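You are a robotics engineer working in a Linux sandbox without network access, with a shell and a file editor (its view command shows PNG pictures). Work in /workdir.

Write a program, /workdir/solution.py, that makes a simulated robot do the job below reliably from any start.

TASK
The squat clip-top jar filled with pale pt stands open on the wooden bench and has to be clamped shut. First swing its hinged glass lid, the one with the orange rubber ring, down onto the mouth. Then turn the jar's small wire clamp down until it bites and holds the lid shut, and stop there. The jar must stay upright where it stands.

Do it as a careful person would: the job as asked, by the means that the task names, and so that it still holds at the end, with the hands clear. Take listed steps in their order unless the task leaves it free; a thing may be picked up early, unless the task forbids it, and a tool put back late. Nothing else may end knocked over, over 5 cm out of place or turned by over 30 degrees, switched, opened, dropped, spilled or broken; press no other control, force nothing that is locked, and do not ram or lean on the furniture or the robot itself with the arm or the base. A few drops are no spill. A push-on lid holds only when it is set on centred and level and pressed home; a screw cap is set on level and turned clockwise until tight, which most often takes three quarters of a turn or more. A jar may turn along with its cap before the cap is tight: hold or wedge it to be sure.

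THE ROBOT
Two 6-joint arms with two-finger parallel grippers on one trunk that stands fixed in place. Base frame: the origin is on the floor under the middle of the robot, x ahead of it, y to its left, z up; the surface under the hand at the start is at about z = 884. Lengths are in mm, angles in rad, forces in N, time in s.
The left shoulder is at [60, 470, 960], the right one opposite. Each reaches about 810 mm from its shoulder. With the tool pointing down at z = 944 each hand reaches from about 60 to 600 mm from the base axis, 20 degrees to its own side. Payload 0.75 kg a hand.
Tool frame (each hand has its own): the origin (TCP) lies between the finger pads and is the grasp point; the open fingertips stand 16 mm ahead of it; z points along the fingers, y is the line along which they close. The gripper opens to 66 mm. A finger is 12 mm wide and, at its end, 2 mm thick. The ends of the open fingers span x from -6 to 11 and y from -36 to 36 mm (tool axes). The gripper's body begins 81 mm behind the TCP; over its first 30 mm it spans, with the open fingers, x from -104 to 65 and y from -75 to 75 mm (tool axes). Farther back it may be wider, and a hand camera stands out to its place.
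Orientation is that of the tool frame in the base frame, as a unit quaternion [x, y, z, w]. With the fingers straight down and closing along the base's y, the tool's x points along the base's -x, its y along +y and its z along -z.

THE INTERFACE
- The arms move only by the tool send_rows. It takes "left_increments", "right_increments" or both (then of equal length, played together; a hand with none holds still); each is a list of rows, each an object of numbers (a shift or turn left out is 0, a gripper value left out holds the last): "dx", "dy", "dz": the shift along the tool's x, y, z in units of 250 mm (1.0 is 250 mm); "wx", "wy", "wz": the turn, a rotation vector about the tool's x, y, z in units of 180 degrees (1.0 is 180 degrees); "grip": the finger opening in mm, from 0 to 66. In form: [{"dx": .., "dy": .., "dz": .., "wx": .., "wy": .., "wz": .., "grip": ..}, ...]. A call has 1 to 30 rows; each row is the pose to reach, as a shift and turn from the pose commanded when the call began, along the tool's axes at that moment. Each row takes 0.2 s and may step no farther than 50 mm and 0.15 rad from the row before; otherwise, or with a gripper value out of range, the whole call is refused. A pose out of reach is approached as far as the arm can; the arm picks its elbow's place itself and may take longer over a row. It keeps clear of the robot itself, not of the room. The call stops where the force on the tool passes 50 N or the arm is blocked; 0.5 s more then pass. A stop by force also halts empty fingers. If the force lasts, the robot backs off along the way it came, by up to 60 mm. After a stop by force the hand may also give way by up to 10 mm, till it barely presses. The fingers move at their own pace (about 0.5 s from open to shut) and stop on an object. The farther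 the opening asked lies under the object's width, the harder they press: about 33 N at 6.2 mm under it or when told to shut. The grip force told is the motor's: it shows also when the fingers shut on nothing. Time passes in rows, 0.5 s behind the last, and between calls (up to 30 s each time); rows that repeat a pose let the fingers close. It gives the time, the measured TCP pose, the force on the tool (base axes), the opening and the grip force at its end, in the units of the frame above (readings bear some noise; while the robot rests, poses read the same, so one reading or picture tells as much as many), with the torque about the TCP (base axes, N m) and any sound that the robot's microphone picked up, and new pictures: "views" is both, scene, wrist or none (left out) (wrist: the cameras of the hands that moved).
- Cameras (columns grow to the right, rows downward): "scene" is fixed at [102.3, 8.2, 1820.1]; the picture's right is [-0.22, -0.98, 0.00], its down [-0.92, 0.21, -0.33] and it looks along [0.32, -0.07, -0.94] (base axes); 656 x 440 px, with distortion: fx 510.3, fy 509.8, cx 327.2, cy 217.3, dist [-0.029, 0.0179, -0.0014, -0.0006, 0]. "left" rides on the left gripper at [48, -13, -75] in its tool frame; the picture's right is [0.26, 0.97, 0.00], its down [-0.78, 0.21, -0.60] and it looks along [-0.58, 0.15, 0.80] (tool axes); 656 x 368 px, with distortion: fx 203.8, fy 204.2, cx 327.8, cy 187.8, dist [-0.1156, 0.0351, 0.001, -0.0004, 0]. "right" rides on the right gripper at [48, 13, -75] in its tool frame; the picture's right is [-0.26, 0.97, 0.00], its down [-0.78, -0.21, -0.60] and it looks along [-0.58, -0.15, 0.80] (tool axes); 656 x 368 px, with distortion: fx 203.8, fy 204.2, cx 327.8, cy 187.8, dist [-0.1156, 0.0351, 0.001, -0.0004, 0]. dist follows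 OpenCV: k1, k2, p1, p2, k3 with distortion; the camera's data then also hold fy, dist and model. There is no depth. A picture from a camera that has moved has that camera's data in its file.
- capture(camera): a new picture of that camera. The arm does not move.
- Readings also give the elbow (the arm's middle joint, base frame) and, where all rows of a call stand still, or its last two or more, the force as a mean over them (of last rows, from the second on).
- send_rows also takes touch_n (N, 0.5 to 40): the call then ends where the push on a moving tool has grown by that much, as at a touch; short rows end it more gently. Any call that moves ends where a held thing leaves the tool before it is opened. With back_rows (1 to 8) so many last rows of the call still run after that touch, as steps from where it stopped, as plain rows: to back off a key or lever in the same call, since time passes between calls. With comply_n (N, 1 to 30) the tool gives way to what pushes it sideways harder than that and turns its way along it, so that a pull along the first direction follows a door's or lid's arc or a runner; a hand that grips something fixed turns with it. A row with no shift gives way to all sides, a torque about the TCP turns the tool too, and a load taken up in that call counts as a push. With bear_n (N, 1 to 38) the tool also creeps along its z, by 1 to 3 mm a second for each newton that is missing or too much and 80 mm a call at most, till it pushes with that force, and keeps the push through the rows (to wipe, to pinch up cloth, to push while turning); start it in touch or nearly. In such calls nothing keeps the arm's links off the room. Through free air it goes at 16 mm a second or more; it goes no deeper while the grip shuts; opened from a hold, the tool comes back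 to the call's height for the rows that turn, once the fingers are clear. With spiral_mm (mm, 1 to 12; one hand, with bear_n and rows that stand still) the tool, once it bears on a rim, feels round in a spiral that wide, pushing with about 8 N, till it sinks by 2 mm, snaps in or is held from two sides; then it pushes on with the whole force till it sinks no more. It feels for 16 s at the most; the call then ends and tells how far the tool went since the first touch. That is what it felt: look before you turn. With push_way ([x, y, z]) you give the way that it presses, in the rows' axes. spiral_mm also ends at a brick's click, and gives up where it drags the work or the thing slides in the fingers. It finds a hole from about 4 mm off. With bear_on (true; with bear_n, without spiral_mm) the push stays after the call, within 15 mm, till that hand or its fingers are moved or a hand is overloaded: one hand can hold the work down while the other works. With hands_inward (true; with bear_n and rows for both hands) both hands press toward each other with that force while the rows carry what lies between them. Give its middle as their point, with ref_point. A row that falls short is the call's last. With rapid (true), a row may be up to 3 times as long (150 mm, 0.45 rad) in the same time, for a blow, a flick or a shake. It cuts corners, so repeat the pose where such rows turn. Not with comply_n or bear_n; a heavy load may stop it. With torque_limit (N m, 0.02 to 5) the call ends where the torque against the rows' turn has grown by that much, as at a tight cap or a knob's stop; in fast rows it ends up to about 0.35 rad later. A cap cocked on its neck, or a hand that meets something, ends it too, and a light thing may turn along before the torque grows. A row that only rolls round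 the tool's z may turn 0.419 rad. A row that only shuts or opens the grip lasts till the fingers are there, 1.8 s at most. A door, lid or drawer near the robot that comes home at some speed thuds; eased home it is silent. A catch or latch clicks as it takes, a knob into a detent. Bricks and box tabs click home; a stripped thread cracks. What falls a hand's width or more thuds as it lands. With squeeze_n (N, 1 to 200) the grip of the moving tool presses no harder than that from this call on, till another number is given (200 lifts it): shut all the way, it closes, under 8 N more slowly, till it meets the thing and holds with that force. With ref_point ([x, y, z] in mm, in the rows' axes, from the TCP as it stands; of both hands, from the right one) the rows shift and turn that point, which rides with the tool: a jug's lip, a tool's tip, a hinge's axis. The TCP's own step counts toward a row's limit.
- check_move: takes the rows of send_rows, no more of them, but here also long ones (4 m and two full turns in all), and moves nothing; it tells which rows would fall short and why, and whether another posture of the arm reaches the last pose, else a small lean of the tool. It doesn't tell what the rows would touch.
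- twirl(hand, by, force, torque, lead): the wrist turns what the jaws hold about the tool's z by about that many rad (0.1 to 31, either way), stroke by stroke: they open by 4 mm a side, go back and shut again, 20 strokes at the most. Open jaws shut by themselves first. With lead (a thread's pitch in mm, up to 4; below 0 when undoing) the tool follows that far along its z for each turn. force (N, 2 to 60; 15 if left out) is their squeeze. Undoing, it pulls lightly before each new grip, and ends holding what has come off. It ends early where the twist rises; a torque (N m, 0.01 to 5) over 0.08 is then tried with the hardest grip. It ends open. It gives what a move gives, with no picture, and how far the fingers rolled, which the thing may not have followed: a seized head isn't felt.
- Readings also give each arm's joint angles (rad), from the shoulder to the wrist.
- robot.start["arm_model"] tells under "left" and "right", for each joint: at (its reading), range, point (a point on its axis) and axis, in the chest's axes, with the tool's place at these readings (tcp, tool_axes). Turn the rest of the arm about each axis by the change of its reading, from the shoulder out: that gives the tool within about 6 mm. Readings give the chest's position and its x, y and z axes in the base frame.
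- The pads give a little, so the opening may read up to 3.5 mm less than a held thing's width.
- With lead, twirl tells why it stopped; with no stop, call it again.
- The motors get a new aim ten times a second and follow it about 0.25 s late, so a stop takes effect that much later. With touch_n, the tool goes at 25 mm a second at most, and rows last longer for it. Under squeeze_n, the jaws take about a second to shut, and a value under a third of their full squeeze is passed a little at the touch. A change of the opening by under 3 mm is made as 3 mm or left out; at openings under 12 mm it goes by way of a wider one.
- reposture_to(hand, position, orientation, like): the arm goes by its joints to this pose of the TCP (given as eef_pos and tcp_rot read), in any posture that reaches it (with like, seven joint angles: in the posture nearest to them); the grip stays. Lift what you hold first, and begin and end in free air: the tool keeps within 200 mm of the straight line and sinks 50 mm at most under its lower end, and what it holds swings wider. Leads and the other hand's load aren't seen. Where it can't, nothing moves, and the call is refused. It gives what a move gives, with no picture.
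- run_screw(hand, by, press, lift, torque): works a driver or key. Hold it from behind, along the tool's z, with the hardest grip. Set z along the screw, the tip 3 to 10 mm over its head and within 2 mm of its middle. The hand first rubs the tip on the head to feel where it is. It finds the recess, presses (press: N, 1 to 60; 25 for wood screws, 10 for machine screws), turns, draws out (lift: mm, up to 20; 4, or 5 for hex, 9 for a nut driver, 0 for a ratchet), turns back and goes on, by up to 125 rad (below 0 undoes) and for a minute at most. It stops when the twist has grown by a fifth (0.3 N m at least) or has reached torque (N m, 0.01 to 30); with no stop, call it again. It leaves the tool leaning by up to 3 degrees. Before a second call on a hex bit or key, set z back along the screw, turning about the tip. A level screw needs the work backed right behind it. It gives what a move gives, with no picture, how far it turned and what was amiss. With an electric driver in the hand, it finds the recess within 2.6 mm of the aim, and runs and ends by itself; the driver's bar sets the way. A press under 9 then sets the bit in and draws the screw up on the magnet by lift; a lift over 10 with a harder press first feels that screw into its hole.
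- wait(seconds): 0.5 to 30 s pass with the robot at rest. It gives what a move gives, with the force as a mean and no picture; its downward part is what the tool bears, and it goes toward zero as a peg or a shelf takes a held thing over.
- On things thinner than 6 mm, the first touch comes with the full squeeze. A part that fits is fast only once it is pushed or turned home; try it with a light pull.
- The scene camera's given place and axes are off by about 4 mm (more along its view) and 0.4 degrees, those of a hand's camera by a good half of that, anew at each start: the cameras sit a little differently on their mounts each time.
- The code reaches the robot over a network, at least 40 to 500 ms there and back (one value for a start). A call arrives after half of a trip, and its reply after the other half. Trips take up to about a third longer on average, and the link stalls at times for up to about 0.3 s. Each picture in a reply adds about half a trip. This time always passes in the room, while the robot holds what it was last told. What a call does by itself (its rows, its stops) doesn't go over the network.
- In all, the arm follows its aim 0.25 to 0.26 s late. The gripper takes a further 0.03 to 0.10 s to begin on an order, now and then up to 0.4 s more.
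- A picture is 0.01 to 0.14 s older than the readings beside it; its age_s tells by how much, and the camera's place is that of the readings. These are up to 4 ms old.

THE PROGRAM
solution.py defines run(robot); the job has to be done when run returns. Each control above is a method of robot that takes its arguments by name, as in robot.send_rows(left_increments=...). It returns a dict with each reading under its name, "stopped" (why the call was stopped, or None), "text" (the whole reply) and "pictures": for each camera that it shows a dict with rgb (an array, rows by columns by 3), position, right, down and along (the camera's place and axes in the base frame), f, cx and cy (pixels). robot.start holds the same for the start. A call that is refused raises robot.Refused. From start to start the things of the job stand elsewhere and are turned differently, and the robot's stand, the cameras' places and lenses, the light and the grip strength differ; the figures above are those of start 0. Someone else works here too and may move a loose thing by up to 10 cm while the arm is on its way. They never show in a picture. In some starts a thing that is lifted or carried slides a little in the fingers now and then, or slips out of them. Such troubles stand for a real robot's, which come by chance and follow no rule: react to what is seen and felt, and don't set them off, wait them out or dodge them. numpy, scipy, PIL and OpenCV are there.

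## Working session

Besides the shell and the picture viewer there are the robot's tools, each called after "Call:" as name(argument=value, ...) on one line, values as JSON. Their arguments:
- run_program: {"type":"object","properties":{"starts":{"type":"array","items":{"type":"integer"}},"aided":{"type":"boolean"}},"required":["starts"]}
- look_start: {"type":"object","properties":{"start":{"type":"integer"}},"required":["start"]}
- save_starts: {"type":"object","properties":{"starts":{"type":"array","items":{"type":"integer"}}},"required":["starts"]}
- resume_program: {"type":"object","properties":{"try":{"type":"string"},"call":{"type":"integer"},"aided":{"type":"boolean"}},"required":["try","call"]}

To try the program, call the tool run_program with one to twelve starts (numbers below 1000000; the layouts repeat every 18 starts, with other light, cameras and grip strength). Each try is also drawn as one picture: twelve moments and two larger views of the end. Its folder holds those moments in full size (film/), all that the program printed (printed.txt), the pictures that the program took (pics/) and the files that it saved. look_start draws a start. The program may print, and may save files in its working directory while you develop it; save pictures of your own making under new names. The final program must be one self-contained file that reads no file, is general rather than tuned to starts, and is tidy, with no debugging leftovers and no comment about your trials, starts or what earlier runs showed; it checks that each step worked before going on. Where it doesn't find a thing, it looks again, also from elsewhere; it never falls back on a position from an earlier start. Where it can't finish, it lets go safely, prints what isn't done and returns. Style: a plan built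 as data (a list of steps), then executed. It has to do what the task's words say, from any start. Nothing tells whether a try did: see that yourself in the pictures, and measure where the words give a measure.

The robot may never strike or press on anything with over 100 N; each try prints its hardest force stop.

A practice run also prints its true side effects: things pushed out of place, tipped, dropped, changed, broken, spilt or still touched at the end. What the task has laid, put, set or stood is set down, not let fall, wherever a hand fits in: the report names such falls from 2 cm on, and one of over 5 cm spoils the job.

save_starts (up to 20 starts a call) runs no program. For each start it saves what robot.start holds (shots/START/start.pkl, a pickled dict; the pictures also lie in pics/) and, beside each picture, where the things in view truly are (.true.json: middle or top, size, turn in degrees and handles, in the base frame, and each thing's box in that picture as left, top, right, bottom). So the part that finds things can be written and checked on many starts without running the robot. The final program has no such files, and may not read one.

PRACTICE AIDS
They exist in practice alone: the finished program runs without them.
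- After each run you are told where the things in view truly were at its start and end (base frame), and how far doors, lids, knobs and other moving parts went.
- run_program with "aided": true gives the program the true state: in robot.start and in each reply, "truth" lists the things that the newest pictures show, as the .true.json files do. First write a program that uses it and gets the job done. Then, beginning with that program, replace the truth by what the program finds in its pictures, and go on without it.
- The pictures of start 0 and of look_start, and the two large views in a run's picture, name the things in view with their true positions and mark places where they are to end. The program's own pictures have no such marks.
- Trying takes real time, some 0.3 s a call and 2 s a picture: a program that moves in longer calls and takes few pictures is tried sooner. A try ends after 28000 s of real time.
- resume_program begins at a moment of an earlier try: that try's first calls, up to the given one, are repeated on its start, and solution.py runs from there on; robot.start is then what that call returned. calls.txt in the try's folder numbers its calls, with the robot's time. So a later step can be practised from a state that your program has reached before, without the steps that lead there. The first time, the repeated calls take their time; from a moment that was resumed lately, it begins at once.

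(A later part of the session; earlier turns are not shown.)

```bash
cd /workdir && ls && ls src runs && wc -l src/*.py aided.py dbg.py && cat src/a_head.py src/b_jar.py src/d_kin.py
```

```text
aided.py
base.py
cam.py
dbg.py
fit0.py
pics
runs
sheet.py
shots
solution.py
src
start0
t1.py
t2.py
tr.py
tri.py
runs:
002_start0
003_start0
005_start0
006_start0
006_start8
007_start0
008_start0
009_start0
010_start1
010_start12
010_start5
010_start8

src:
a_head.py
b_jar.py
d_kin.py
e_hand.py
f_plan.py
   47 src/a_head.py
   53 src/b_jar.py
   86 src/d_kin.py
   81 src/e_hand.py
  145 src/f_plan.py
   40 aided.py
   23 dbg.py
  475 total
"""Shut a clip-top jar with two arms.

One hand swings the glass lid over until it settles on the mouth.  Then one hand holds the
lid down, which also keeps the jar in place, while the other turns the wire clamp down until
it clicks.  Lengths are in mm, angles in rad and forces in N.
"""
import itertools
from dataclasses import dataclass, replace

import cv2
import numpy as np
from scipy import ndimage
from scipy.optimize import least_squares
from scipy.spatial.transform import Rotation

X, Y, UP = np.eye(3)
SIDES = ("left", "right")


class Trouble(Exception):
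    """A step did not have the effect that it should have."""


def turn(axis, angle):
    """Rotation matrices about one axis, for an angle or an array of angles."""
    k = np.cross(np.eye(3), axis / np.linalg.norm(axis))
    angle = np.asarray(angle, float)[..., None, None]
    return np.eye(3) + np.sin(angle) * k + (1 - np.cos(angle)) * (k @ k)


def apply(rot, vector):
    return (rot @ np.asarray(vector)[..., None])[..., 0]


def back(rot):
    return np.swapaxes(rot, -1, -2)


def length(vector):
    return np.linalg.norm(vector, axis=-1)


def angle_about(axis, a, b):
    """The turn about the axis that takes direction a towards direction b."""
    return np.arctan2(np.cross(a, b) @ axis, np.sum(a * b, -1) - (a @ axis) * (b @ axis))


# ---------------------------------------------------------------------------- the jar
# Jar frame: origin in the middle of the mouth, x from the hinge to the clamp, z up.

JAR_RADIUS, JAR_HEIGHT, LID_TOP = 45.0, 85.0, 16.0
HINGE, PIVOT = np.array([-50.0, 0, 2]), np.array([50.0, 0, -14])
LID_OPEN, CLAMP_OPEN = np.radians(125), np.radians(80)
LEVER_MIDDLE, LEVER_HALF = np.array([52.0, 0, -34]), np.array([2.0, 10, 20])
CLUTTER_HEIGHT = 55.0


def cylinder_gap(points, radius, low, high):
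    side = length(points[..., :2]) - radius
    end = np.abs(points[..., 2] - (low + high) / 2) - (high - low) / 2
    return np.where((side > 0) & (end > 0), np.hypot(side, end), np.maximum(side, end))


@dataclass(frozen=True)
class Jar:
    """Where the jar stands and how far its lid and its clamp are open."""
    mouth: np.ndarray
    yaw: float
    lid: float = LID_OPEN
    clamp: float = CLAMP_OPEN
    size: float = 1.0

    def frame(self, part):
        """Origin and axes of "body", "lid" or "clamp"; all three agree on a shut jar."""
        pivot, angle = {"body": (HINGE, 0), "lid": (HINGE, self.lid), "clamp": (PIVOT, self.clamp)}[part]
        stand, swing = turn(UP, self.yaw), turn(-Y, angle)
        return self.mouth + self.size * stand @ (pivot - swing @ pivot), stand @ swing

    def place(self, part, points):
        origin, axes = self.frame(part)
        return origin + self.size * np.asarray(points, float) @ axes.T

    def local(self, part, points):
        origin, axes = self.frame(part)
        return (points - origin) @ axes / self.size

    def gap(self, points, parts=("body", "lid", "clamp")):
        """Distance from each point to the nearest of the parts."""
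        shapes = {
            "body": lambda p: cylinder_gap(p, JAR_RADIUS, -JAR_HEIGHT, 0),
            "lid": lambda p: cylinder_gap(p, JAR_RADIUS + 2, 0, LID_TOP),
            "clamp": lambda p: length(np.maximum(np.abs(p - LEVER_MIDDLE) - LEVER_HALF, 0)),
        }
        return self.size * np.min([shapes[part](self.local(part, points)) for part in parts], axis=0)

    @property
    def bench(self):
        return self.mouth[2] - self.size * JAR_HEIGHT


# ---------------------------------------------------------------------------- the arms

JOINTS = [0, 1, 3, 4, 5, 6]                                  # the readings that are real joints
BENT = np.array([0, 0, np.pi / 2, 0, np.pi / 2, 0])          # forearm level, fingers down
TIP = 16.0                                                   # fingertips ahead of the TCP
OPEN = 66.0

# Balls (x, y, z, radius) in the tool frame that cover the shut fingers and the rest of the hand.
FINGER_BALLS = np.array([[0, 0, 11, 6], [0, 0, 2, 9], [0, 0, -9, 12], [0, 0, -23, 17],
                         [0, 0, -40, 23], [0, 0, -60, 33]])
BODY_BALLS = np.array([[0, -56, -95, 25], [0, -25, -97, 28], [0, 25, -97, 28], [0, 56, -95, 25],
                       [54, -13, -84, 15], [54, 13, -84, 15], [-92, 0, -125, 36], [-48, 0, -135, 26],
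                       [0, 0, -135, 36], [0, 0, -170, 36], [0, 0, -205, 40]])
FOREARM_SHARES, FOREARM_RADIUS = np.linspace(0, 0.85, 6), 38.0
RADII = np.r_[FINGER_BALLS[:, 3], FINGER_BALLS[:, 3], BODY_BALLS[:, 3], [FOREARM_RADIUS] * len(FOREARM_SHARES)]
IS_FINGER = np.arange(len(RADII)) < 2 * len(FINGER_BALLS)


class Chain:
    """Kinematics of one arm, for single postures or arrays of them.  Positions are the fingertips'."""

    def __init__(self, start, side):
        model = start["arm_model"][side]
        chest, origin = np.array(start["chest axes"]).T, np.array(start["chest position"])
        self.limits = np.array(model["range"])[JOINTS]
        self.at = np.array(model["at"])[JOINTS]
        self.points = np.array(model["point"])[JOINTS] @ chest.T + origin
        self.axes = np.array(model["axis"])[JOINTS] @ chest.T
        self.axes /= length(self.axes)[:, None]
        self.tool = Rotation.from_matrix(chest @ np.array(model["tool_axes"]).T).as_matrix()
        self.tip = chest @ model["tcp"] + origin + TIP * self.tool[:, 2]
        self.tip, self.tool, self.points, self.axes = self.links(BENT)
        self.at = BENT
        self.shoulder = self.points[1]

    def links(self, q):
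        """Fingertip, tool axes, and a point and the axis of each joint."""
        rot, shift = turn(UP, 0 * q[..., 0]), 0 * q[..., :3]
        points, axes = [], []
        for i, (point, axis) in enumerate(zip(self.points, self.axes)):
            points.append(rot @ point + shift)
            axes.append(rot @ axis)
            rot = rot @ turn(axis, q[..., i] - self.at[i])
            shift = points[-1] - rot @ point
        return rot @ self.tip + shift, rot @ self.tool, np.stack(points, -2), np.stack(axes, -2)

    def pose(self, q):
        return self.links(q)[:2]

    def posture(self, tip, tool):
        """Joint angles with the elbow up; NaN where the pose is out of reach."""
        a = self.axes
        upper, fore = self.points[2] - self.shoulder, self.points[4] - self.points[2]
        rest = tool @ self.tool.T
        reach = tip + rest @ (self.points[4] - self.tip) - self.shoulder
        cosine = (length(reach) ** 2 - upper @ upper - fore @ fore) / (2 * length(upper) * length(fore))
        q0 = angle_about(a[0], upper + fore, reach)
        q2 = np.arccos(np.where(np.abs(cosine) < 1, cosine, np.nan)) - angle_about(a[2], upper, fore)
        q1 = angle_about(a[1], upper + turn(a[2], q2) @ fore, apply(turn(a[0], -q0), reach))
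        rest = back(turn(a[0], q0) @ turn(a[1], q1) @ turn(a[2], q2)) @ rest
        q3 = angle_about(a[3], a[5], rest @ a[5])
        rest = turn(a[3], -q3) @ rest
        q4 = angle_about(a[4], a[5], rest @ a[5])
        q5 = angle_about(a[5], a[4], turn(a[4], -q4) @ rest @ a[4])
        return np.stack([q0, q1, q2, q3, q4, q5], -1) + BENT

    def slack(self, q):
        """Angle left to the nearest joint limit, to a stretched elbow or to a straight wrist."""
        low = np.maximum(self.limits[:, 0], [-np.pi, -np.pi, 0.4, -np.pi, 0.2, -np.pi])
        return np.nan_to_num(np.minimum(q - low, self.limits[:, 1] - q).min(-1), nan=-1.0)

    def balls(self, q, opening=0.0):
        """Middles of the balls (see RADII) that cover the hand and the forearm."""
        tip, tool, points, _ = self.links(q)
        spread = Y * opening / 2
        hand = np.vstack([FINGER_BALLS[:, :3] - spread, FINGER_BALLS[:, :3] + spread, BODY_BALLS[:, :3]])
        elbow, wrist = points[..., 2:3, :], points[..., 4:5, :]
        return np.concatenate([tip[..., None, :] + (hand - TIP * UP) @ back(tool),
                               elbow + (wrist - elbow) * FOREARM_SHARES[:, None]], -2)

    def leaning(self, point, tilt, swing=0.0, roll=0.0):
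        """Tool axes: fingers down, tilted away from the shoulder, swung aside and rolled."""
        heading = angle_about(UP, X, point - self.shoulder) + swing
        return turn(UP, heading) @ turn(Y, np.pi - np.asarray(tilt)) @ turn(UP, roll)
```

```bash
cd /workdir && cat src/e_hand.py src/f_plan.py
```

```text
JOINT_DRAG = np.array([3, 15, 9, 4, 4, 4]) / 1000            # lag of a moving joint behind its command
JOINT_SAG = np.array([0, 0, -5, 0, -2, 0]) / 1000
JOINT_STIFFNESS = np.array([300, 250, 415, 100, 250, 100]) * 1000


class Hand:
    """Drives one arm through postures and makes up for the friction and sag of its joints."""

    def __init__(self, robot, side):
        self.robot, self.side, self.chain = robot, side, Chain(robot.start, side)
        self.read(robot.start)
        self.aim, self.sent = self.q, self.q
        self.sag, self.heading = JOINT_SAG.copy(), np.zeros(6)
        self.offset = np.zeros(3)                            # true minus read place of the fingertips
        self.heard = ""

    def read(self, reply):
        self.q = np.array(reply[f"{self.side}_joint angles"])[JOINTS]
        self.opening = reply[f"{self.side}_finger_gap"]
        self.tip, self.tool = self.chain.pose(self.q)

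    def balls(self):
        return self.chain.balls(self.q, self.opening)

    def posture(self, tip, tool):
        """The posture, or postures, that truly bring the fingertips there."""
        q = self.chain.posture(tip - self.offset, tool)
        if np.min(self.chain.slack(q)) < -0.05:
            raise Trouble(f"the {self.side} hand cannot reach its place")
        return q

    def divide(self, postures, step, twist):
        """The same way in pieces of at most that length and that turn, without its first posture."""
        pieces = []
        for a, b in zip(postures, postures[1:]):
            tips, tools = self.chain.pose(np.linspace(a, b, 9))
            turns = Rotation.from_matrix(back(tools[:-1]) @ tools[1:]).magnitude()
            count = 8 * max(length(np.diff(tips, axis=0)).max() / step, turns.max() / twist)
            pieces += list(np.linspace(a, b, int(count) + 2)[1:])
        return pieces

    def move(self, postures, step=22.0, press=None, free=True):
        """Go through the postures, `step` mm a row; with `press`, end up pushing with that force."""
        last, commands = self.q, []
        for q in self.divide([self.aim, *postures], step, 0.11):
            self.heading = np.clip(self.heading + (q - last) / 0.0015, -1, 1)
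            commands.append(q + self.sag + JOINT_DRAG * self.heading)
            last = q
        if press is not None:
            tip, _, points, axes = self.chain.links(last)
            give = np.cross(axes, tip - points) @ press / JOINT_STIFFNESS
            commands += self.divide([commands[-1], commands[-1] + give], step, 0.11)
        self.aim = last
        self.send(self.divide([self.sent, *commands, commands[-1]], 44.0, 0.14))
        if free:
            self.sag += 0.6 * np.clip(self.aim - self.q, -0.02, 0.02) * (np.abs(self.heading) > 0.9)

    def grip(self, opening):
        if abs(self.opening - opening) > 5:
            self.send([self.sent] * 4, grip=opening)
        if abs(self.opening - opening) > 8:
            raise Trouble(f"the {self.side} fingers did not follow")

    def send(self, commands, **fingers):
        for first in range(0, len(commands), 30):
            batch = np.array([self.sent, *commands[first:first + 30]])
            tips, tools = self.chain.pose(batch)
            centres = tips - TIP * tools[..., 2]
            shifts = (centres[1:] - centres[0]) @ tools[0] / 250
            turns = Rotation.from_matrix(tools[0].T @ tools[1:]).as_rotvec() / np.pi
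            rows = [dict(zip(("dx", "dy", "dz", "wx", "wy", "wz"), row), **fingers)
                    for row in np.hstack([shifts, turns]).tolist()]
            reply = self.robot.send_rows(**{f"{self.side}_increments": rows})
            self.read(reply)
            self.sent = batch[-1]
            self.heard += " ".join(line for line in reply["text"].splitlines() if line.startswith("heard"))
            if reply["stopped"] or np.abs(self.q - self.sent).max() > 0.15:
                self.aim = self.sent = self.q
                raise Trouble(f"the {self.side} arm was held up ({reply['stopped'] or 'it fell short'})")


# ---------------------------------------------------------------------------- choosing the moves

# Points on the outside of the shut fingers, from the fingertips, in tool axes.
FINGER_HULL = np.array([[i * (6 + 0.24 * depth), j * (2 + 0.3 * depth), -depth]
                        for depth in (0, 4, 8, 13, 19, 26, 34, 44, 56, 70)
                        for i in (-1, 0, 1) for j in (-1, 0, 1) if i or j])
LID_ANGLES = np.radians(np.linspace(125, 9, 12))
CLAMP_ANGLES = np.radians(np.linspace(80, 10, 8))
# Tilts, swings and rolls of a hand (see Chain.leaning) from which one is picked for each job.
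STANCES = np.radians(list(itertools.product(range(10, 81, 7), range(-75, 76, 15), range(-150, 151, 30))))


def stroke(jar, part, angles, tool):
    """Fingertip places at which the fingers just touch the outside of the part, angle by angle."""
    spot, normal = {"lid": ([15, 0, LID_TOP], UP), "clamp": (LEVER_MIDDLE + [2, 0, -8], X)}[part]
    tips = []
    for angle in angles:
        posed = replace(jar, **{part: angle})
        axes = posed.frame(part)[1].T @ tool
        tip = spot + 5 * axes[..., 2] * (1 - normal)
        hull = tip[..., None, :] + FINGER_HULL @ back(axes)
        over = length(hull[..., :2]) < JAR_RADIUS if part == "lid" else np.abs(hull[..., 1]) < LEVER_HALF[1] + 2
        lift = np.where(over, (spot - hull) @ normal, 0).max(-1)
        tips.append(posed.place(part, tip + lift[..., None] * normal))
    return tips


def lid_way(jar, tool):
    """From behind the open lid, over the hinge down to the mouth, and up again."""
    tips = stroke(jar, "lid", LID_ANGLES, tool)
    return np.array([tips[0] - 30 * turn(UP, jar.yaw) @ X - 8 * UP, *tips, tips[-1] + 30 * UP])


def clamp_way(jar, tool):
    """From above the lever down to where it begins to bite."""
    tips = stroke(jar, "clamp", CLAMP_ANGLES, tool)
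    return np.array([tips[0] + 5 * turn(UP, jar.yaw) @ X + 25 * UP, *tips])


def hold_way(jar, tool):
    """From above the shut lid down onto its middle."""
    lift = -(FINGER_HULL @ back(tool))[..., 2].min(-1)
    tip = jar.place("body", LID_TOP * UP) + lift[..., None] * UP
    return np.array([tip + 35 * UP, tip])


def view_point(jar, tool):
    """The fingertip place from which the hand's camera sees the whole jar between the open fingers."""
    focus, distance = ([-25, 0, 10], 140) if jar.lid > 1 else ([30, 0, -8], 105)
    return jar.place("body", focus) - apply(tool, [15, 0, distance])


def clearance(balls, jar, touched=(), other=None):
    """The least room between an arm and the jar, whatever stands on the bench, and the other arm."""
    room = jar.gap(balls) - RADII - 16
    parts = [part for part in ("body", "lid", "clamp") if part not in touched]
    room[..., IS_FINGER] = jar.gap(balls[..., IS_FINGER, :], parts) - RADII[IS_FINGER]
    aside = length((balls - jar.place("body", [30, 0, 0]))[..., :2])
    floor = jar.bench + np.interp(aside, [60, 90], [15, CLUTTER_HEIGHT])
    least = np.minimum(room, balls[..., 2] - RADII - floor).min(-1)
    return least if other is None else np.minimum(least, distance_between(balls, other) - 20)


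def distance_between(balls, other):
    """The least distance between two arms; fingers may come nearer to each other than bodies."""
    apart = length(balls[..., :, None, :] - other[..., None, :, :]) - RADII[:, None] - RADII
    return (apart + 10 * IS_FINGER[:, None] + 10 * IS_FINGER).min((-1, -2))


def rate_stances(chain, jar, way, touched):
    """Tool axes, cost and the arm's balls along the way, for each stance that can follow the way."""
    tools = chain.leaning(jar.mouth, *STANCES.T)
    q = chain.posture(np.concatenate([way(jar, tools), view_point(jar, tools)[None]]), tools)
    slack = chain.slack(q).min(0)
    able = (slack > 0.04) & (np.ptp(np.nan_to_num(q), axis=0).max(-1) < 1.5)
    tools, q, slack, (_, swing, roll) = tools[able], q[:, able], slack[able], STANCES[able].T
    balls = chain.balls(q)
    room = clearance(balls, jar, touched).min(0)
    beyond = (balls[..., 0] + RADII).max((0, -1), initial=0) - jar.mouth[0]
    cost = (12 * np.maximum(0.3 - slack, 0) + 0.1 * np.maximum(15 - room, 0) + 0.5 * np.maximum(3 - room, 0)
            + 0.02 * np.maximum(beyond - 90, 0) + 0.6 * swing ** 2 + 0.15 * np.abs(roll))
    return tools, cost, balls


def choose_lid_stance(hands, jar):
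    """The hand and the tool axes that meet the back of the open lid most squarely."""
    options = []
    for hand in hands:
        tools, cost, _ = rate_stances(hand.chain, jar, lid_way, ["lid"])
        facing = -tools[..., 2] @ replace(jar, lid=LID_OPEN).frame("lid")[1][:, 2]
        options += zip(cost + 5 * np.maximum(0.3 - facing, 0), itertools.repeat(hand), tools)
    if not options:
        raise Trouble("the lid is out of reach")
    return min(options, key=lambda option: option[0])[1:]


def choose_clamp_stances(hands, jar):
    """(hand, tool axes) for the clamp and for the lid, such that the two arms keep apart."""
    options = []
    for pusher, holder in (hands, hands[::-1]):
        tools, cost, balls = rate_stances(pusher.chain, jar, clamp_way, ["clamp"])
        cost += 8 * np.maximum(0.45 + tools[..., 2] @ turn(UP, jar.yaw) @ X, 0)
        holds, hold_cost, hold_balls = rate_stances(holder.chain, jar, hold_way, ["lid"])
        hold_cost += 2 * (1 + holds[:, 2, 2])
        best = np.argsort(hold_cost)[:150]
        for i in np.argsort(cost)[:40 if len(best) else 0]:
            apart = distance_between(balls[[0, -2, -1], i][:, None], hold_balls[1, best]).min(0)
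            apart = np.minimum(apart, distance_between(balls[-1, i], hold_balls[:, best]).min(0))
            total = cost[i] + hold_cost[best] + 0.04 * np.maximum(70 - apart, 0) + 0.3 * np.maximum(40 - apart, 0)
            options.append((total.min(), (pusher, tools[i]), (holder, holds[best[total.argmin()]])))
    if not options:
        raise Trouble("the jar is out of reach of the two hands")
    return min(options, key=lambda option: option[0])[1:]


def rest_posture(chain):
    """Drawn back high over the bench's edge, out of the way of the other arm and the cameras."""
    tip = chain.shoulder + [220, -np.sign(chain.shoulder[1]) * 130, 190]
    return chain.posture(tip, chain.leaning(tip, 0.3))


def route(hand, goal, jar, other):
    """The shortest of some ways to the goal that keeps clear of the jar and of the other arm."""
    chain = hand.chain

    def detours(q):
        tip, tool = chain.pose(q)
        away = (tip - jar.mouth) * [1, 1, 0]
        away /= max(length(away), 30)
        shifts = [-70 * tool[:, 2], 40 * away - 70 * tool[:, 2], 30 * away + 70 * UP - 30 * tool[:, 2],
                  110 * UP - 60 * tool[:, 2]]
        return [[]] + [[via] for via in chain.posture(tip + shifts, tool) if chain.slack(via) > 0]

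    ends = clearance(chain.balls(np.array([hand.aim, goal]), hand.opening), jar, other=other.balls())
    options = []
    for legs in itertools.product(detours(hand.aim), ([], [rest_posture(chain)]), detours(goal)):
        way = [hand.aim, *itertools.chain(*legs), goal]
        balls = chain.balls(np.vstack([np.linspace(a, b, 14) for a, b in zip(way, way[1:])]), hand.opening)
        travel = np.r_[0, np.cumsum(length(np.diff(balls, axis=0)).max(-1))]
        wanted = np.minimum(np.minimum(ends[0] + 0.1 * travel, ends[1] + 0.1 * (travel[-1] - travel)), 25)
        lacking = np.max(wanted - clearance(balls, jar, other=other.balls()))
        options.append((travel[-1] + 100 * max(lacking - 2, 0), lacking, way[1:]))
    return min(options, key=lambda option: option[0])[1:]
```

```bash
cd /workdir && cat aided.py dbg.py tr.py cam.py sheet.py
```

```text
def true_jar(robot,old=None):
    d=tdict(robot.last)
    if 'pork pate clip jar' in d:
        j=d['pork pate clip jar']; m=np.array([*j['centre'][:2],j['foot_top_z'][1]]); yaw=np.radians(j['yaw']-90)
    elif 'clip jar lid' in d:
        l=d['clip jar lid']; yaw=np.arctan2(l['axis'][1],l['axis'][0])+np.pi/2; m=l['pivot']-turn(UP,yaw)@HINGE
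    else: return old
    return Jar(m,yaw) if old is None else replace(old,mouth=m,yaw=yaw)
def _run(robot):
    H=[Hand(robot,s) for s in SIDES]; jar=true_jar(robot)
    def other(h): return H[1-H.index(h)]
    def go(h,q):
        l,w=route(h,q,jar,other(h)); say('route',h.side,round(l,1),len(w)); h.move(w)
    def snap(tag,*cs):
        robot.tag=tag
        for c in cs: robot.capture(camera=c)
    h,T=choose_lid_stance(H,jar)
    go(other(h),rest_posture(other(h).chain))
    go(h,h.posture(view_point(jar,T),T)); snap('open','scene',h.side); jar=true_jar(robot,jar)
    h.grip(0); q=h.posture(lid_way(jar,T),T); go(h,q[0]); say('lid')
    h.move(q[1:3],step=5,free=False);h.move(q[3:6],step=5,free=False);h.move(q[6:9],step=5,free=False);h.move(q[9:],step=7,free=False)
    jar=replace(true_jar(robot,jar),lid=0)
    (p,T),(g,G)=choose_clamp_stances(H,jar)
    for x,t in sorted([(p,T),(g,G)],key=lambda a:a[0] is not h):
        go(x,x.posture(view_point(jar,t),t)); x.grip(OPEN)
    snap('shut','scene',g.side,p.side); jar=true_jar(robot,jar)
    g.grip(0); qg=g.posture(hold_way(jar,G),G); go(g,qg[0]); say('hold')
    g.move(qg[1:],step=4,press=-16*UP,free=False); say('hold err',(g.tip-g.chain.pose(g.aim)[0]).round(1))
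    snap('held',p.side); jar=true_jar(robot,jar)
    p.grip(0); way=clamp_way(jar,T); q=p.posture(way,T); go(p,q[0]); say('clamp'); p.heard=''
    for a in (q[1:3],q[3:6],q[6:]): p.move(a,step=3,free=False)
    u=turn(UP,jar.yaw)@X
    for d in range(3,25,3):
        if 'click' in p.heard: break
        p.move([p.posture(way[-1]-u*d,T)],step=1.5,free=False); say('push',d,(p.tip-p.chain.pose(p.aim)[0]).round(1))
    print('click' in p.heard,d)
    p.move([p.posture(way[-1]+u*20-15*T[:,2],T)],step=5)
    go(p,p.posture(view_point(jar,T),T)); 
    g.move(qg[::-1],step=5); jar=replace(jar,clamp=0);go(g,g.posture(view_point(jar,G),G));p.grip(OPEN);g.grip(OPEN)
    snap('done','scene',g.side,p.side)

import pickle as _pk
LOG=[];TXT=[]
def say(*a): TXT.append(' '.join(map(str,a)))
def tdict(r): return {t['name']:t for t in r.get('truth',[]) if 'jar' in t['name']}
def tstate(r):
    d=tdict(r); j=d.get('pork pate clip jar',{})
    return 'lid %s clamp %s jar %s yaw %s tilt %s %s'%(d.get('clip jar lid',{}).get('now'),d.get('clip jar clamp',{}).get('now'),j.get('centre'),j.get('yaw'),j.get('tilt'),[l for l in r['text'].split('\n') if not l.startswith(('left_','right_','chest','t:','left joints','right joints'))])
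class Spy:
    def __init__(s,robot): s.r=robot; s.start=robot.start; s.Refused=robot.Refused; s.last=robot.start; s.state=robot.start; s.tag=''
    def send_rows(s,**kw):
        r=s.r.send_rows(**kw); s.last=s.state=r; side=list(kw)[0].split('_')[0]
        say('  ',side,len(list(kw.values())[0]),r[side+'_eef_pos'],r[side+'_ft_force'],tstate(r)); return r
    def wait(s,**kw):
        r=s.r.wait(**kw); s.last=s.state=r; say('   wait',tstate(r)); return r
    def capture(s,**kw):
        r=s.r.capture(**kw); s.last=r; c=kw['camera']
        LOG.append(dict(tag=s.tag,camera=c,pic=r['pictures'][c],truth=tdict(r),state={k:v for k,v in s.state.items() if k.startswith(('left','right'))})); return r
def run(robot):
    spy=Spy(robot)
    try: _run(spy)
    finally:
        _pk.dump(dict(start={k:v for k,v in robot.start.items() if k!='pictures'},log=LOG),open('log.pkl','wb')); open('log.txt','w').write('\n'.join(TXT)+'\n')
import pickle,json,numpy as np,sys
def truth(i):
    d={}
    for c in ['scene','left','right']:
        for t in json.load(open(f'shots/{i}/pics/000_{c}.true.json'))['things']:
            if 'jar' in t['name']:
                d.setdefault(t['name'],t)
    return d
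if __name__=='__main__':
  for i in range(18):
    d=truth(i)
    s=pickle.load(open(f'shots/{i}/start.pkl','rb'))
    j=[v for k,v in d.items() if 'size' in v]
    l=d['clip jar lid'];c=d.get('clip jar clamp')
    print(i,[(x['name'],x['centre'],x['size'],x['yaw'],x['foot_top_z']) for x in j])
    J=np.array(j[0]['centre']);J[2]=j[0]['foot_top_z'][1]
    a=np.radians(j[0]['yaw']-90);u=np.array([np.cos(a),np.sin(a),0]);v=np.array([-u[1],u[0],0])
    R=np.array([u,v,[0,0,1]])
    f=lambda p:np.round(R@(np.array(p)-J),1)
    print('   dir',round((np.degrees(a)+180)%360-180),'lid',f(l['pivot']),f(l['centre']),f(l['handles'][0]),l['now'],l['shut_open'])
    if c: print('   clamp',f(c['pivot']),f(c['centre']),f(c['handles'][0]),c['now'],c['shut_open'])
    print('   ',s['left_eef_pos'],s['right_eef_pos'],s['pictures']['scene']['position'])
import numpy as np, cv2
from scipy.spatial.transform import Rotation as Rot
def axes(pic):
    M=np.column_stack([pic['right'],pic['down'],pic['along']]); U,_,V=np.linalg.svd(M); return U@V
def proj_c(pic,Pc):
    x=Pc[...,0]/Pc[...,2];y=Pc[...,1]/Pc[...,2];k1,k2,p1,p2,k3=pic['dist'];r=x*x+y*y;g=1+r*(k1+r*(k2+r*k3))
    return np.stack([pic['f']*(x*g+2*p1*x*y+p2*(r+2*x*x))+pic['cx'],pic['fy']*(y*g+p1*(r+2*y*y)+2*p2*x*y)+pic['cy']],-1)
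def proj(pic,P): return proj_c(pic,(np.asarray(P,float)-pic['position'])@axes(pic))
import sys,glob
from PIL import Image
fs=sorted(sum([glob.glob(a) for a in sys.argv[2:]],[]))
fs=[f for f in fs if '000_' not in f]
n=3 if len(fs)>4 else 2
ims=[Image.open(f) for f in fs];h=max(i.height for i in ims)
W=Image.new('RGB',(656*n,h*((len(fs)+n-1)//n)))
for i,f in enumerate(ims): W.paste(f,(656*(i%n),h*(i//n)))
W.save(sys.argv[1]);print([f.split('/')[-1] for f in fs])
```

```bash
cd /workdir && for s in 5 8; do echo == $s; sed -n '/^hold$/,$p' runs/010_start$s/log.txt | cut -c1-200; done; ls runs/010_start5 runs/010_start5/film runs/010_start5/pics
```

```text
== 5
hold
   right 15 [404.9, -218.1, 989.8] [1.2, 0.1, 19.5] lid -0.0 clamp 79.9 jar [408.0, -209.0, 916.0] yaw -120.0 tilt 0 []
hold err [ 0.4 -0.4 -1.8]
   left 4 [357.6, -108.9, 1020.5] [-7.9, 15.8, -3.7] lid -0.0 clamp 79.9 jar [408.0, -209.0, 916.0] yaw -120.0 tilt 0 []
route left -1.7 1
   left 5 [333.2, -159.5, 976.2] [-9.8, 26.2, -2.8] lid -0.0 clamp 79.9 jar [408.0, -209.0, 916.0] yaw -120.0 tilt 0 []
clamp
   left 12 [337.4, -160.8, 951.0] [1.9, -3.5, 4.8] lid -0.0 clamp 68.8 jar [408.0, -209.0, 916.0] yaw -120.0 tilt 0 []
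   left 7 [339.9, -164.6, 938.3] [-2.1, 3.8, 3.5] lid -0.0 clamp 44.5 jar [408.0, -209.0, 916.0] yaw -120.0 tilt 0 []
   left 7 [349.6, -168.9, 923.9] [-13.2, 27.8, -1.5] lid -0.0 clamp 15.1 jar [408.0, -209.0, 916.0] yaw -120.0 tilt 0 []
   left 4 [352.2, -170.4, 924.5] [-13.8, 28.4, -2.3] lid -0.0 clamp 6.9 jar [408.0, -209.0, 916.0] yaw -120.0 tilt 0 []
push 3 [ 0.9  0.9 -2.5]
   left 4 [353.7, -172.2, 924.6] [-14.1, 29.6, -2.3] lid -0.0 clamp 6.7 jar [408.0, -209.0, 916.0] yaw -120.0 tilt 0 []
push 6 [-0.6  0.4 -2.9]
   left 4 [354.3, -175.3, 924.3] [-13.8, 27.0, -3.1] lid -0.0 clamp 6.8 jar [408.0, -210.0, 916.0] yaw -120.0 tilt 0 []
push 9 [-1.4 -0.5 -3.3]
   left 4 [355.1, -176.5, 924.3] [-16.7, 32.6, -1.5] lid -0.0 clamp 6.2 jar [408.0, -210.0, 916.0] yaw -119.0 tilt 0 []
push 12 [-3.7 -0.6 -2.7]
   left 4 [355.7, -179.0, 924.4] [-17.1, 33.4, -2.1] lid -0.0 clamp 6.0 jar [409.0, -211.0, 916.0] yaw -118.0 tilt 0 []
push 15 [-5.7 -1.9 -2.6]
   left 4 [356.2, -181.8, 924.4] [-18.7, 35.1, -2.3] lid -0.0 clamp 5.7 jar [410.0, -212.0, 916.0] yaw -117.0 tilt 0 []
push 18 [-7.7 -3.  -3.2]
   left 4 [356.8, -184.3, 924.4] [-20.7, 36.1, -2.2] lid -0.0 clamp 5.5 jar [412.0, -213.0, 916.0] yaw -115.0 tilt 0 []
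push 21 [-9.7 -3.9 -2.7]
   left 4 [357.2, -186.4, 924.3] [-20.7, 36.2, -1.7] lid -0.0 clamp 5.5 jar [412.0, -214.0, 916.0] yaw -114.0 tilt 0 []
push 24 [-11.9  -4.4  -2.5]
   left 14 [327.2, -149.1, 925.7] [11.8, -26.3, -0.9] lid -0.0 clamp 6.9 jar [411.0, -211.0, 916.0] yaw -118.0 tilt 0 []
route left 0.0 2
   left 9 [350.0, -107.6, 1035.7] [-9.6, 16.7, -4.2] lid -0.0 clamp 6.9 jar [411.0, -211.0, 916.0] yaw -118.0 tilt 0 []
   right 10 [405.5, -218.2, 1025.9] [-1.1, 0.4, -10.4] lid -0.0 clamp 6.9 jar [410.0, -211.0, 916.0] yaw -118.0 tilt 0 []
route right -11.4 1
   right 4 [362.5, -240.0, 1063.1] [13.8, 6.6, 4.0] lid -0.0 clamp 6.9 jar [410.0, -211.0, 916.0] yaw -118.0 tilt 0 []
   left 4 [352.2, -106.6, 1035.8] [-6.2, 12.0, -1.1] lid -0.0 clamp 6.9 jar [410.0, -211.0, 916.0] yaw -118.0 tilt 0 []
   right 4 [363.4, -240.0, 1063.1] [1.3, 0.4, 2.5] lid -0.0 clamp 6.9 jar [410.0, -211.0, 916.0] yaw -118.0 tilt 0 []
== 8
hold
   right 22 [561.1, 74.0, 994.2] [2.5, 0.7, 21.0] lid -0.0 clamp 79.9 jar [564.0, 86.0, 916.0] yaw 119.0 tilt 0 []
hold err [4.5 1.  8.9]
   left 4 [548.0, 170.7, 1036.0] [17.0, -7.7, 1.6] lid -0.0 clamp 79.9 jar [564.0, 86.0, 916.0] yaw 119.0 tilt 0 []
route left -0.5 1
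   left 7 [635.3, 133.3, 983.6] [-27.2, 10.8, -5.2] lid -0.0 clamp 79.9 jar [564.0, 86.0, 916.0] yaw 119.0 tilt 0 []
clamp
   left 13 [629.5, 129.3, 947.8] [0.6, 1.2, 3.4] lid -0.0 clamp 77.9 jar [564.0, 86.0, 916.0] yaw 119.0 tilt 0 []
   left 7 [625.8, 128.9, 933.4] [24.0, -8.8, 0.8] lid -0.0 clamp 54.4 jar [564.0, 86.0, 916.0] yaw 119.0 tilt 0 []
   left 7 [618.7, 124.3, 917.9] [28.2, -10.4, -1.7] lid -0.0 clamp 23.2 jar [564.0, 86.0, 916.0] yaw 119.0 tilt 0 []
   left 4 [616.1, 123.7, 917.4] [27.3, -10.1, -3.0] lid -0.0 clamp 18.0 jar [564.0, 86.0, 916.0] yaw 119.0 tilt 0 []
push 3 [ -1.9  -1.2 -10.1]
   left 4 [612.8, 122.2, 916.9] [25.7, -10.3, -1.7] lid -0.0 clamp 6.8 jar [564.0, 86.0, 916.0] yaw 119.0 tilt 0 []
push 6 [-2.4 -1.1 -9.7]
   left 4 [611.5, 121.4, 916.8] [21.5, -8.3, -2.1] lid -0.0 clamp 6.8 jar [564.0, 86.0, 916.0] yaw 119.0 tilt 0 []
push 9 [-1.2  0.2 -9.5]
   left 4 [610.4, 122.1, 917.0] [27.6, -9.4, -3.2] lid -0.0 clamp 6.6 jar [564.0, 86.0, 916.0] yaw 119.0 tilt 0 []
push 12 [ 0.9  1.9 -8.8]
   left 4 [609.5, 122.3, 917.2] [24.6, -7.4, -4.9] lid -0.0 clamp 6.3 jar [564.0, 86.0, 916.0] yaw 119.0 tilt 0 []
push 15 [ 2.4  3.6 -9.3]
   left 4 [608.0, 123.2, 917.4] [22.4, -4.7, -4.1] lid -0.0 clamp 6.2 jar [564.0, 86.0, 916.0] yaw 119.0 tilt 0 []
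push 18 [ 3.6  6.2 -9.6]
   left 4 [607.0, 123.8, 917.9] [26.6, -5.4, -2.7] lid -0.0 clamp 6.3 jar [564.0, 86.0, 916.0] yaw 119.0 tilt 0 []
push 21 [ 5.6  8.9 -8.8]
   left 4 [606.1, 124.1, 918.0] [29.0, -7.0, -4.1] lid -0.0 clamp 5.8 jar [564.0, 86.0, 916.0] yaw 119.0 tilt 0 []
push 24 [ 7.   9.5 -8.3]
   left 11 [634.1, 145.7, 937.9] [-24.4, 8.0, -2.7] lid -0.0 clamp 6.8 jar [564.0, 85.0, 916.0] yaw 118.0 tilt 0 []
route left 0.9 1
   left 8 [545.4, 168.9, 1036.2] [19.6, -6.9, -0.6] lid -0.0 clamp 6.8 jar [564.0, 85.0, 916.0] yaw 118.0 tilt 0 []
   right 11 [559.8, 74.8, 1018.7] [0.7, 0.8, -5.4] lid -0.0 clamp 6.8 jar [564.0, 85.0, 916.0] yaw 118.0 tilt 0 []
route right -6.7 1
   right 5 [542.4, 9.0, 1006.7] [19.1, 13.3, -3.6] lid -0.0 clamp 6.8 jar [564.0, 85.0, 916.0] yaw 118.0 tilt 0 []
   left 4 [544.2, 168.9, 1035.1] [14.2, -5.5, 0.4] lid -0.0 clamp 6.8 jar [564.0, 85.0, 916.0] yaw 118.0 tilt 0 []
   right 4 [542.3, 8.5, 1006.9] [16.5, 12.6, -4.2] lid -0.0 clamp 6.8 jar [564.0, 85.0, 916.0] yaw 118.0 tilt 0 []
runs/010_start5:
calls.txt
film
film.png
log.pkl
log.txt
pics
printed.txt
solution.py

runs/010_start5/film:
00_0s.png
01_8s.png
02_14s.png
03_27s.png
04_40s.png
05_45s.png
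06_52s.png
07_63s.png
08_73s.png
09_84s.png
10_91s.png
11_93s.png

runs/010_start5/pics:
000_left.json
000_left.png
000_right.json
000_right.png
000_scene.json
000_scene.png
004_scene.json
004_scene.png
005_right.json
005_right.png
020_scene.json
020_scene.png
021_right.json
021_right.png
022_left.json
022_left.png
027_left.json
027_left.png
055_scene.json
055_scene.png
056_right.json
056_right.png
057_left.json
057_left.png
```

```bash
cd /workdir && for s in 1 12; do echo == $s; sed -n '/^hold$/,$p' runs/010_start$s/log.txt | cut -c1-200 | head -32; done; cat runs/009_start0/printed.txt | tail -30 | cut -c1-220
```

```text
== 1
hold
   left 20 [500.3, -28.5, 972.0] [-1.4, 1.6, 11.2] lid -0.0 clamp 79.9 jar [506.0, -40.0, 913.0] yaw 66.0 tilt 0 []
hold err [ -3.   -0.6 -14.6]
   right 4 [496.8, -119.8, 1034.0] [-16.7, -7.5, -5.2] lid -0.0 clamp 79.9 jar [506.0, -40.0, 913.0] yaw 66.0 tilt 0 []
route right -0.6 1
   right 7 [580.3, -79.1, 975.5] [-25.3, -14.0, -4.9] lid -0.0 clamp 79.9 jar [506.0, -40.0, 913.0] yaw 66.0 tilt 0 []
clamp
   right 13 [574.0, -76.2, 944.1] [7.1, 3.0, 6.3] lid -0.0 clamp 39.7 jar [506.0, -40.0, 913.0] yaw 66.0 tilt 0 []
   right 7 [571.7, -76.2, 933.6] [8.1, 2.9, 4.5] lid -0.0 clamp 17.1 jar [506.0, -40.0, 913.0] yaw 66.0 tilt 0 []
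   right 7 [569.2, -75.9, 922.4] [25.1, 9.5, 1.6] lid -0.0 clamp 5.0 jar [506.0, -40.0, 913.0] yaw 65.0 tilt 0 []
   right 4 [568.7, -76.5, 922.0] [20.9, 8.1, -1.1] lid -0.0 clamp 4.8 jar [505.0, -40.0, 913.0] yaw 65.0 tilt 0 []
push 3 [ 5.7 -3.1 -2.6]
   right 4 [564.9, -76.4, 921.7] [25.6, 8.8, -0.1] lid -0.0 clamp 4.9 jar [502.0, -39.0, 913.0] yaw 64.0 tilt 0 []
push 6 [ 4.3 -4.  -3.7]
   right 4 [562.0, -75.2, 921.1] [24.7, 8.2, 0.5] lid -0.0 clamp 5.0 jar [500.0, -37.0, 913.0] yaw 63.0 tilt 0 []
push 9 [ 5.5 -4.9 -3.4]
   right 4 [559.0, -72.9, 920.5] [21.7, 7.3, -0.4] lid -0.0 clamp 5.1 jar [497.0, -34.0, 913.0] yaw 62.0 tilt 0 []
push 12 [ 5.  -3.8 -3.3]
   right 3 [555.9, -72.4, 920.0] [24.7, 8.6, 0.5] lid -0.0 clamp 5.0 jar [495.0, -33.0, 913.0] yaw 61.0 tilt 0 []
push 15 [ 3.8 -3.3 -4.5]
   right 4 [555.5, -72.3, 919.9] [25.8, 8.1, 1.1] lid -0.0 clamp 4.6 jar [495.0, -33.0, 913.0] yaw 61.0 tilt 0 []
push 18 [ 6.6 -5.2 -4.2]
   right 4 [550.8, -69.8, 919.7] [24.6, 9.6, -0.8] lid -0.0 clamp 5.0 jar [491.0, -29.0, 913.0] yaw 59.0 tilt 0 []
push 21 [ 4.7 -3.7 -5.3]
   right 4 [548.6, -69.2, 919.4] [23.8, 9.0, -0.1] lid -0.0 clamp 4.8 jar [489.0, -28.0, 913.0] yaw 58.0 tilt 0 []
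push 24 [ 4.7 -4.2 -4.5]
   right 11 [580.2, -89.4, 932.9] [-23.7, -9.8, -1.6] lid -0.0 clamp 6.4 jar [488.0, -27.0, 913.0] yaw 58.0 tilt 0 []
route right 0.8 1
   right 8 [498.6, -124.7, 1034.4] [19.5, 8.4, 1.6] lid -0.0 clamp 6.4 jar [488.0, -27.0, 913.0] yaw 58.0 tilt 0 []
   left 11 [504.0, -28.6, 1012.4] [-1.3, 0.6, -9.3] lid -0.0 clamp 6.4 jar [488.0, -27.0, 913.0] yaw 58.0 tilt 0 []
route left -12.0 1
   left 5 [523.5, 34.5, 1031.2] [23.7, -16.9, 1.9] lid -0.0 clamp 6.4 jar [488.0, -27.0, 913.0] yaw 58.0 tilt 0 []
== 12
hold
   left 21 [404.4, -145.9, 1001.8] [-6.3, 7.5, 8.6] lid -0.0 clamp 79.9 jar [412.0, -157.0, 928.0] yaw 95.0 tilt 0 []
hold err [-1.3  0.   0.7]
   right 4 [466.7, -216.9, 1061.1] [-22.7, -6.3, -9.4] lid -0.0 clamp 79.9 jar [412.0, -157.0, 928.0] yaw 95.0 tilt 0 []
route right -1.9 1
   right 6 [499.0, -154.4, 994.2] [-23.4, -11.2, -6.1] lid -0.0 clamp 79.9 jar [412.0, -157.0, 928.0] yaw 95.0 tilt 0 []
clamp
   right 12 [494.5, -155.5, 957.9] [12.9, 5.1, 4.7] lid -0.0 clamp 43.3 jar [412.0, -157.0, 928.0] yaw 95.0 tilt 0 []
   right 8 [490.2, -156.2, 943.4] [25.9, 9.2, 0.2] lid -0.0 clamp 23.3 jar [412.0, -157.0, 928.0] yaw 95.0 tilt 0 []
   right 7 [482.6, -158.0, 935.3] [25.6, 8.2, 1.4] lid -0.0 clamp 1.3 jar [412.0, -157.0, 928.0] yaw 95.0 tilt 0 []
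   right 4 [480.2, -159.2, 934.9] [28.2, 9.7, 0.7] lid -0.0 clamp -0.0 jar [411.0, -157.0, 928.0] yaw 95.0 tilt 0 ['heard: click']
push 3 [ 3.  -1.7 -3.6]
   right 8 [505.2, -164.1, 950.3] [-24.8, -9.0, -3.7] lid -0.0 clamp -0.0 jar [411.0, -157.0, 928.0] yaw 95.0 tilt 0 []
route right 0.1 1
   right 8 [463.9, -215.5, 1061.4] [22.5, 8.8, 4.9] lid -0.0 clamp -0.0 jar [411.0, -157.0, 928.0] yaw 95.0 tilt 0 []
   left 10 [406.2, -146.4, 1029.8] [-11.8, 21.4, -6.4] lid -0.0 clamp -0.0 jar [411.0, -157.0, 928.0] yaw 95.0 tilt 0 []
route left -11.9 1
   left 5 [394.5, -82.1, 1040.3] [13.1, -21.3, 3.1] lid -0.0 clamp -0.0 jar [411.0, -157.0, 928.0] yaw 95.0 tilt 0 []
   right 4 [463.6, -216.6, 1061.5] [22.1, 7.8, 6.2] lid -0.0 clamp -0.0 jar [411.0, -157.0, 928.0] yaw 95.0 tilt 0 []
   left 4 [393.8, -81.8, 1040.3] [9.4, -17.5, 0.9] lid -0.0 clamp -0.0 jar [411.0, -157.0, 928.0] yaw 95.0 tilt 0 []
right err [-0.3  0.2 -0.3] f [-12.6 -12.   -6.5] lid -0.0 clamp 79.9 jar [416.0, -78.0, 926.0] yaw -144.0 tilt 0 []
right err [0.6 0.2 0.6] f [3.2 2.3 6.8] lid -0.0 clamp 79.9 jar [416.0, -78.0, 926.0] yaw -144.0 tilt 0 []
right err [0.8 0.7 1. ] f [1.5 2.4 7.8] lid -0.0 clamp 79.9 jar [416.0, -78.0, 926.0] yaw -144.0 tilt 0 []
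right err [ 3.2  3.2 10.6] f [ 8.4  8.7 16.8] lid -0.0 clamp 79.9 jar [418.0, -74.0, 926.0] yaw -144.0 tilt 0 []
right err [ 4.7  4.4 20.6] f [ 8.9  9.  22.9] lid -0.0 clamp 79.9 jar [420.0, -73.0, 926.0] yaw -144.0 tilt 0 []
right err [ 6.4  5.6 30.4] f [ 8.4 10.  28.1] lid -0.0 clamp 79.9 jar [421.0, -71.0, 926.0] yaw -144.0 tilt 0 []
right err [ 7.8  7.9 40.2] f [ 8.5  9.8 33.7] lid -0.0 clamp 79.9 jar [423.0, -68.0, 926.0] yaw -143.0 tilt 0 []
left err [-0.2  0.3 -0.4] f [ 1.9 -2.5  6.3] lid -0.0 clamp 79.9 jar [423.0, -68.0, 926.0] yaw -143.0 tilt 0 []
left err [0.2 0.3 0.5] f [ 0.4 -3.3  6.4] lid -0.0 clamp 77.6 jar [423.0, -68.0, 926.0] yaw -143.0 tilt 0 []
left err [-0.  -0.   0.4] f [ 0.8 -3.7  7. ] lid -0.0 clamp 61.1 jar [423.0, -68.0, 926.0] yaw -143.0 tilt 0 []
left err [ 1.  -0.5  1. ] f [-9.2 11.6  1.4] lid -0.0 clamp 43.3 jar [423.0, -68.0, 926.0] yaw -143.0 tilt 0 []
left err [ 1.1 -0.4  1. ] f [-8.5 11.4  1.5] lid -0.0 clamp 21.6 jar [423.0, -68.0, 926.0] yaw -143.0 tilt 0 []
left err [-0.9 -0.9  0.6] f [-8.9 12.6  1. ] lid -0.0 clamp 5.4 jar [423.0, -68.0, 926.0] yaw -143.0 tilt 0 []
left err [ 0.2 -0.1  0.5] f [-9.7 15.1 -0.2] lid -0.0 clamp 0.4 jar [423.0, -68.0, 926.0] yaw -143.0 tilt 0 ['heard: click']
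left err [-0.5  1.  -2.5] f [-13.   19.4  -0.6] lid -0.0 clamp -0.0 jar [424.0, -69.0, 926.0] yaw -144.0 tilt 0 []
left err [-1.5  2.1 -4.7] f [-12.5  18.7   1.8] lid -0.0 clamp -0.0 jar [425.0, -70.0, 926.0] yaw -144.0 tilt 0 []
left err [-2.5  1.5 -5.1] f [-15.3  20.8   0.8] lid -0.0 clamp -0.0 jar [427.0, -72.0, 926.0] yaw -144.0 tilt 0 []
left err [-3.   1.2 -5. ] f [-18.6  23.   -0.5] lid -0.0 clamp -0.0 jar [429.0, -74.0, 926.0] yaw -144.0 tilt 0 []
left err [-2.4  2.2 -6.4] f [-17.4  24.4   0.2] lid -0.0 clamp -0.0 jar [431.0, -76.0, 926.0] yaw -145.0 tilt 0 []
left err [-1.7  3.4 -6.6] f [-20.4  24.1   0. ] lid -0.0 clamp -0.0 jar [433.0, -77.0, 926.0] yaw -145.0 tilt 0 []
left err [-1.7  3.9 -8.6] f [-14.1  22.7  -0.9] lid -0.0 clamp -0.0 jar [434.0, -78.0, 926.0] yaw -145.0 tilt 0 []
left err [ 0.6  0.4 -1.9] f [  9.4 -13.9  -3.5] lid -0.0 clamp -0.0 jar [427.0, -72.0, 926.0] yaw -144.0 tilt 0 []
right err [-0.7  0.9 -2.5] f [ 3.   2.2 -5.8] lid -0.0 clamp -0.0 jar [416.0, -77.0, 926.0] yaw -144.0 tilt 0 []
left err [ 0.5 -1.  -1.7] f [-0.4  0.3 -9.9] lid -0.0 clamp -0.0 jar [416.0, -77.0, 926.0] yaw -144.0 tilt 0 []
```

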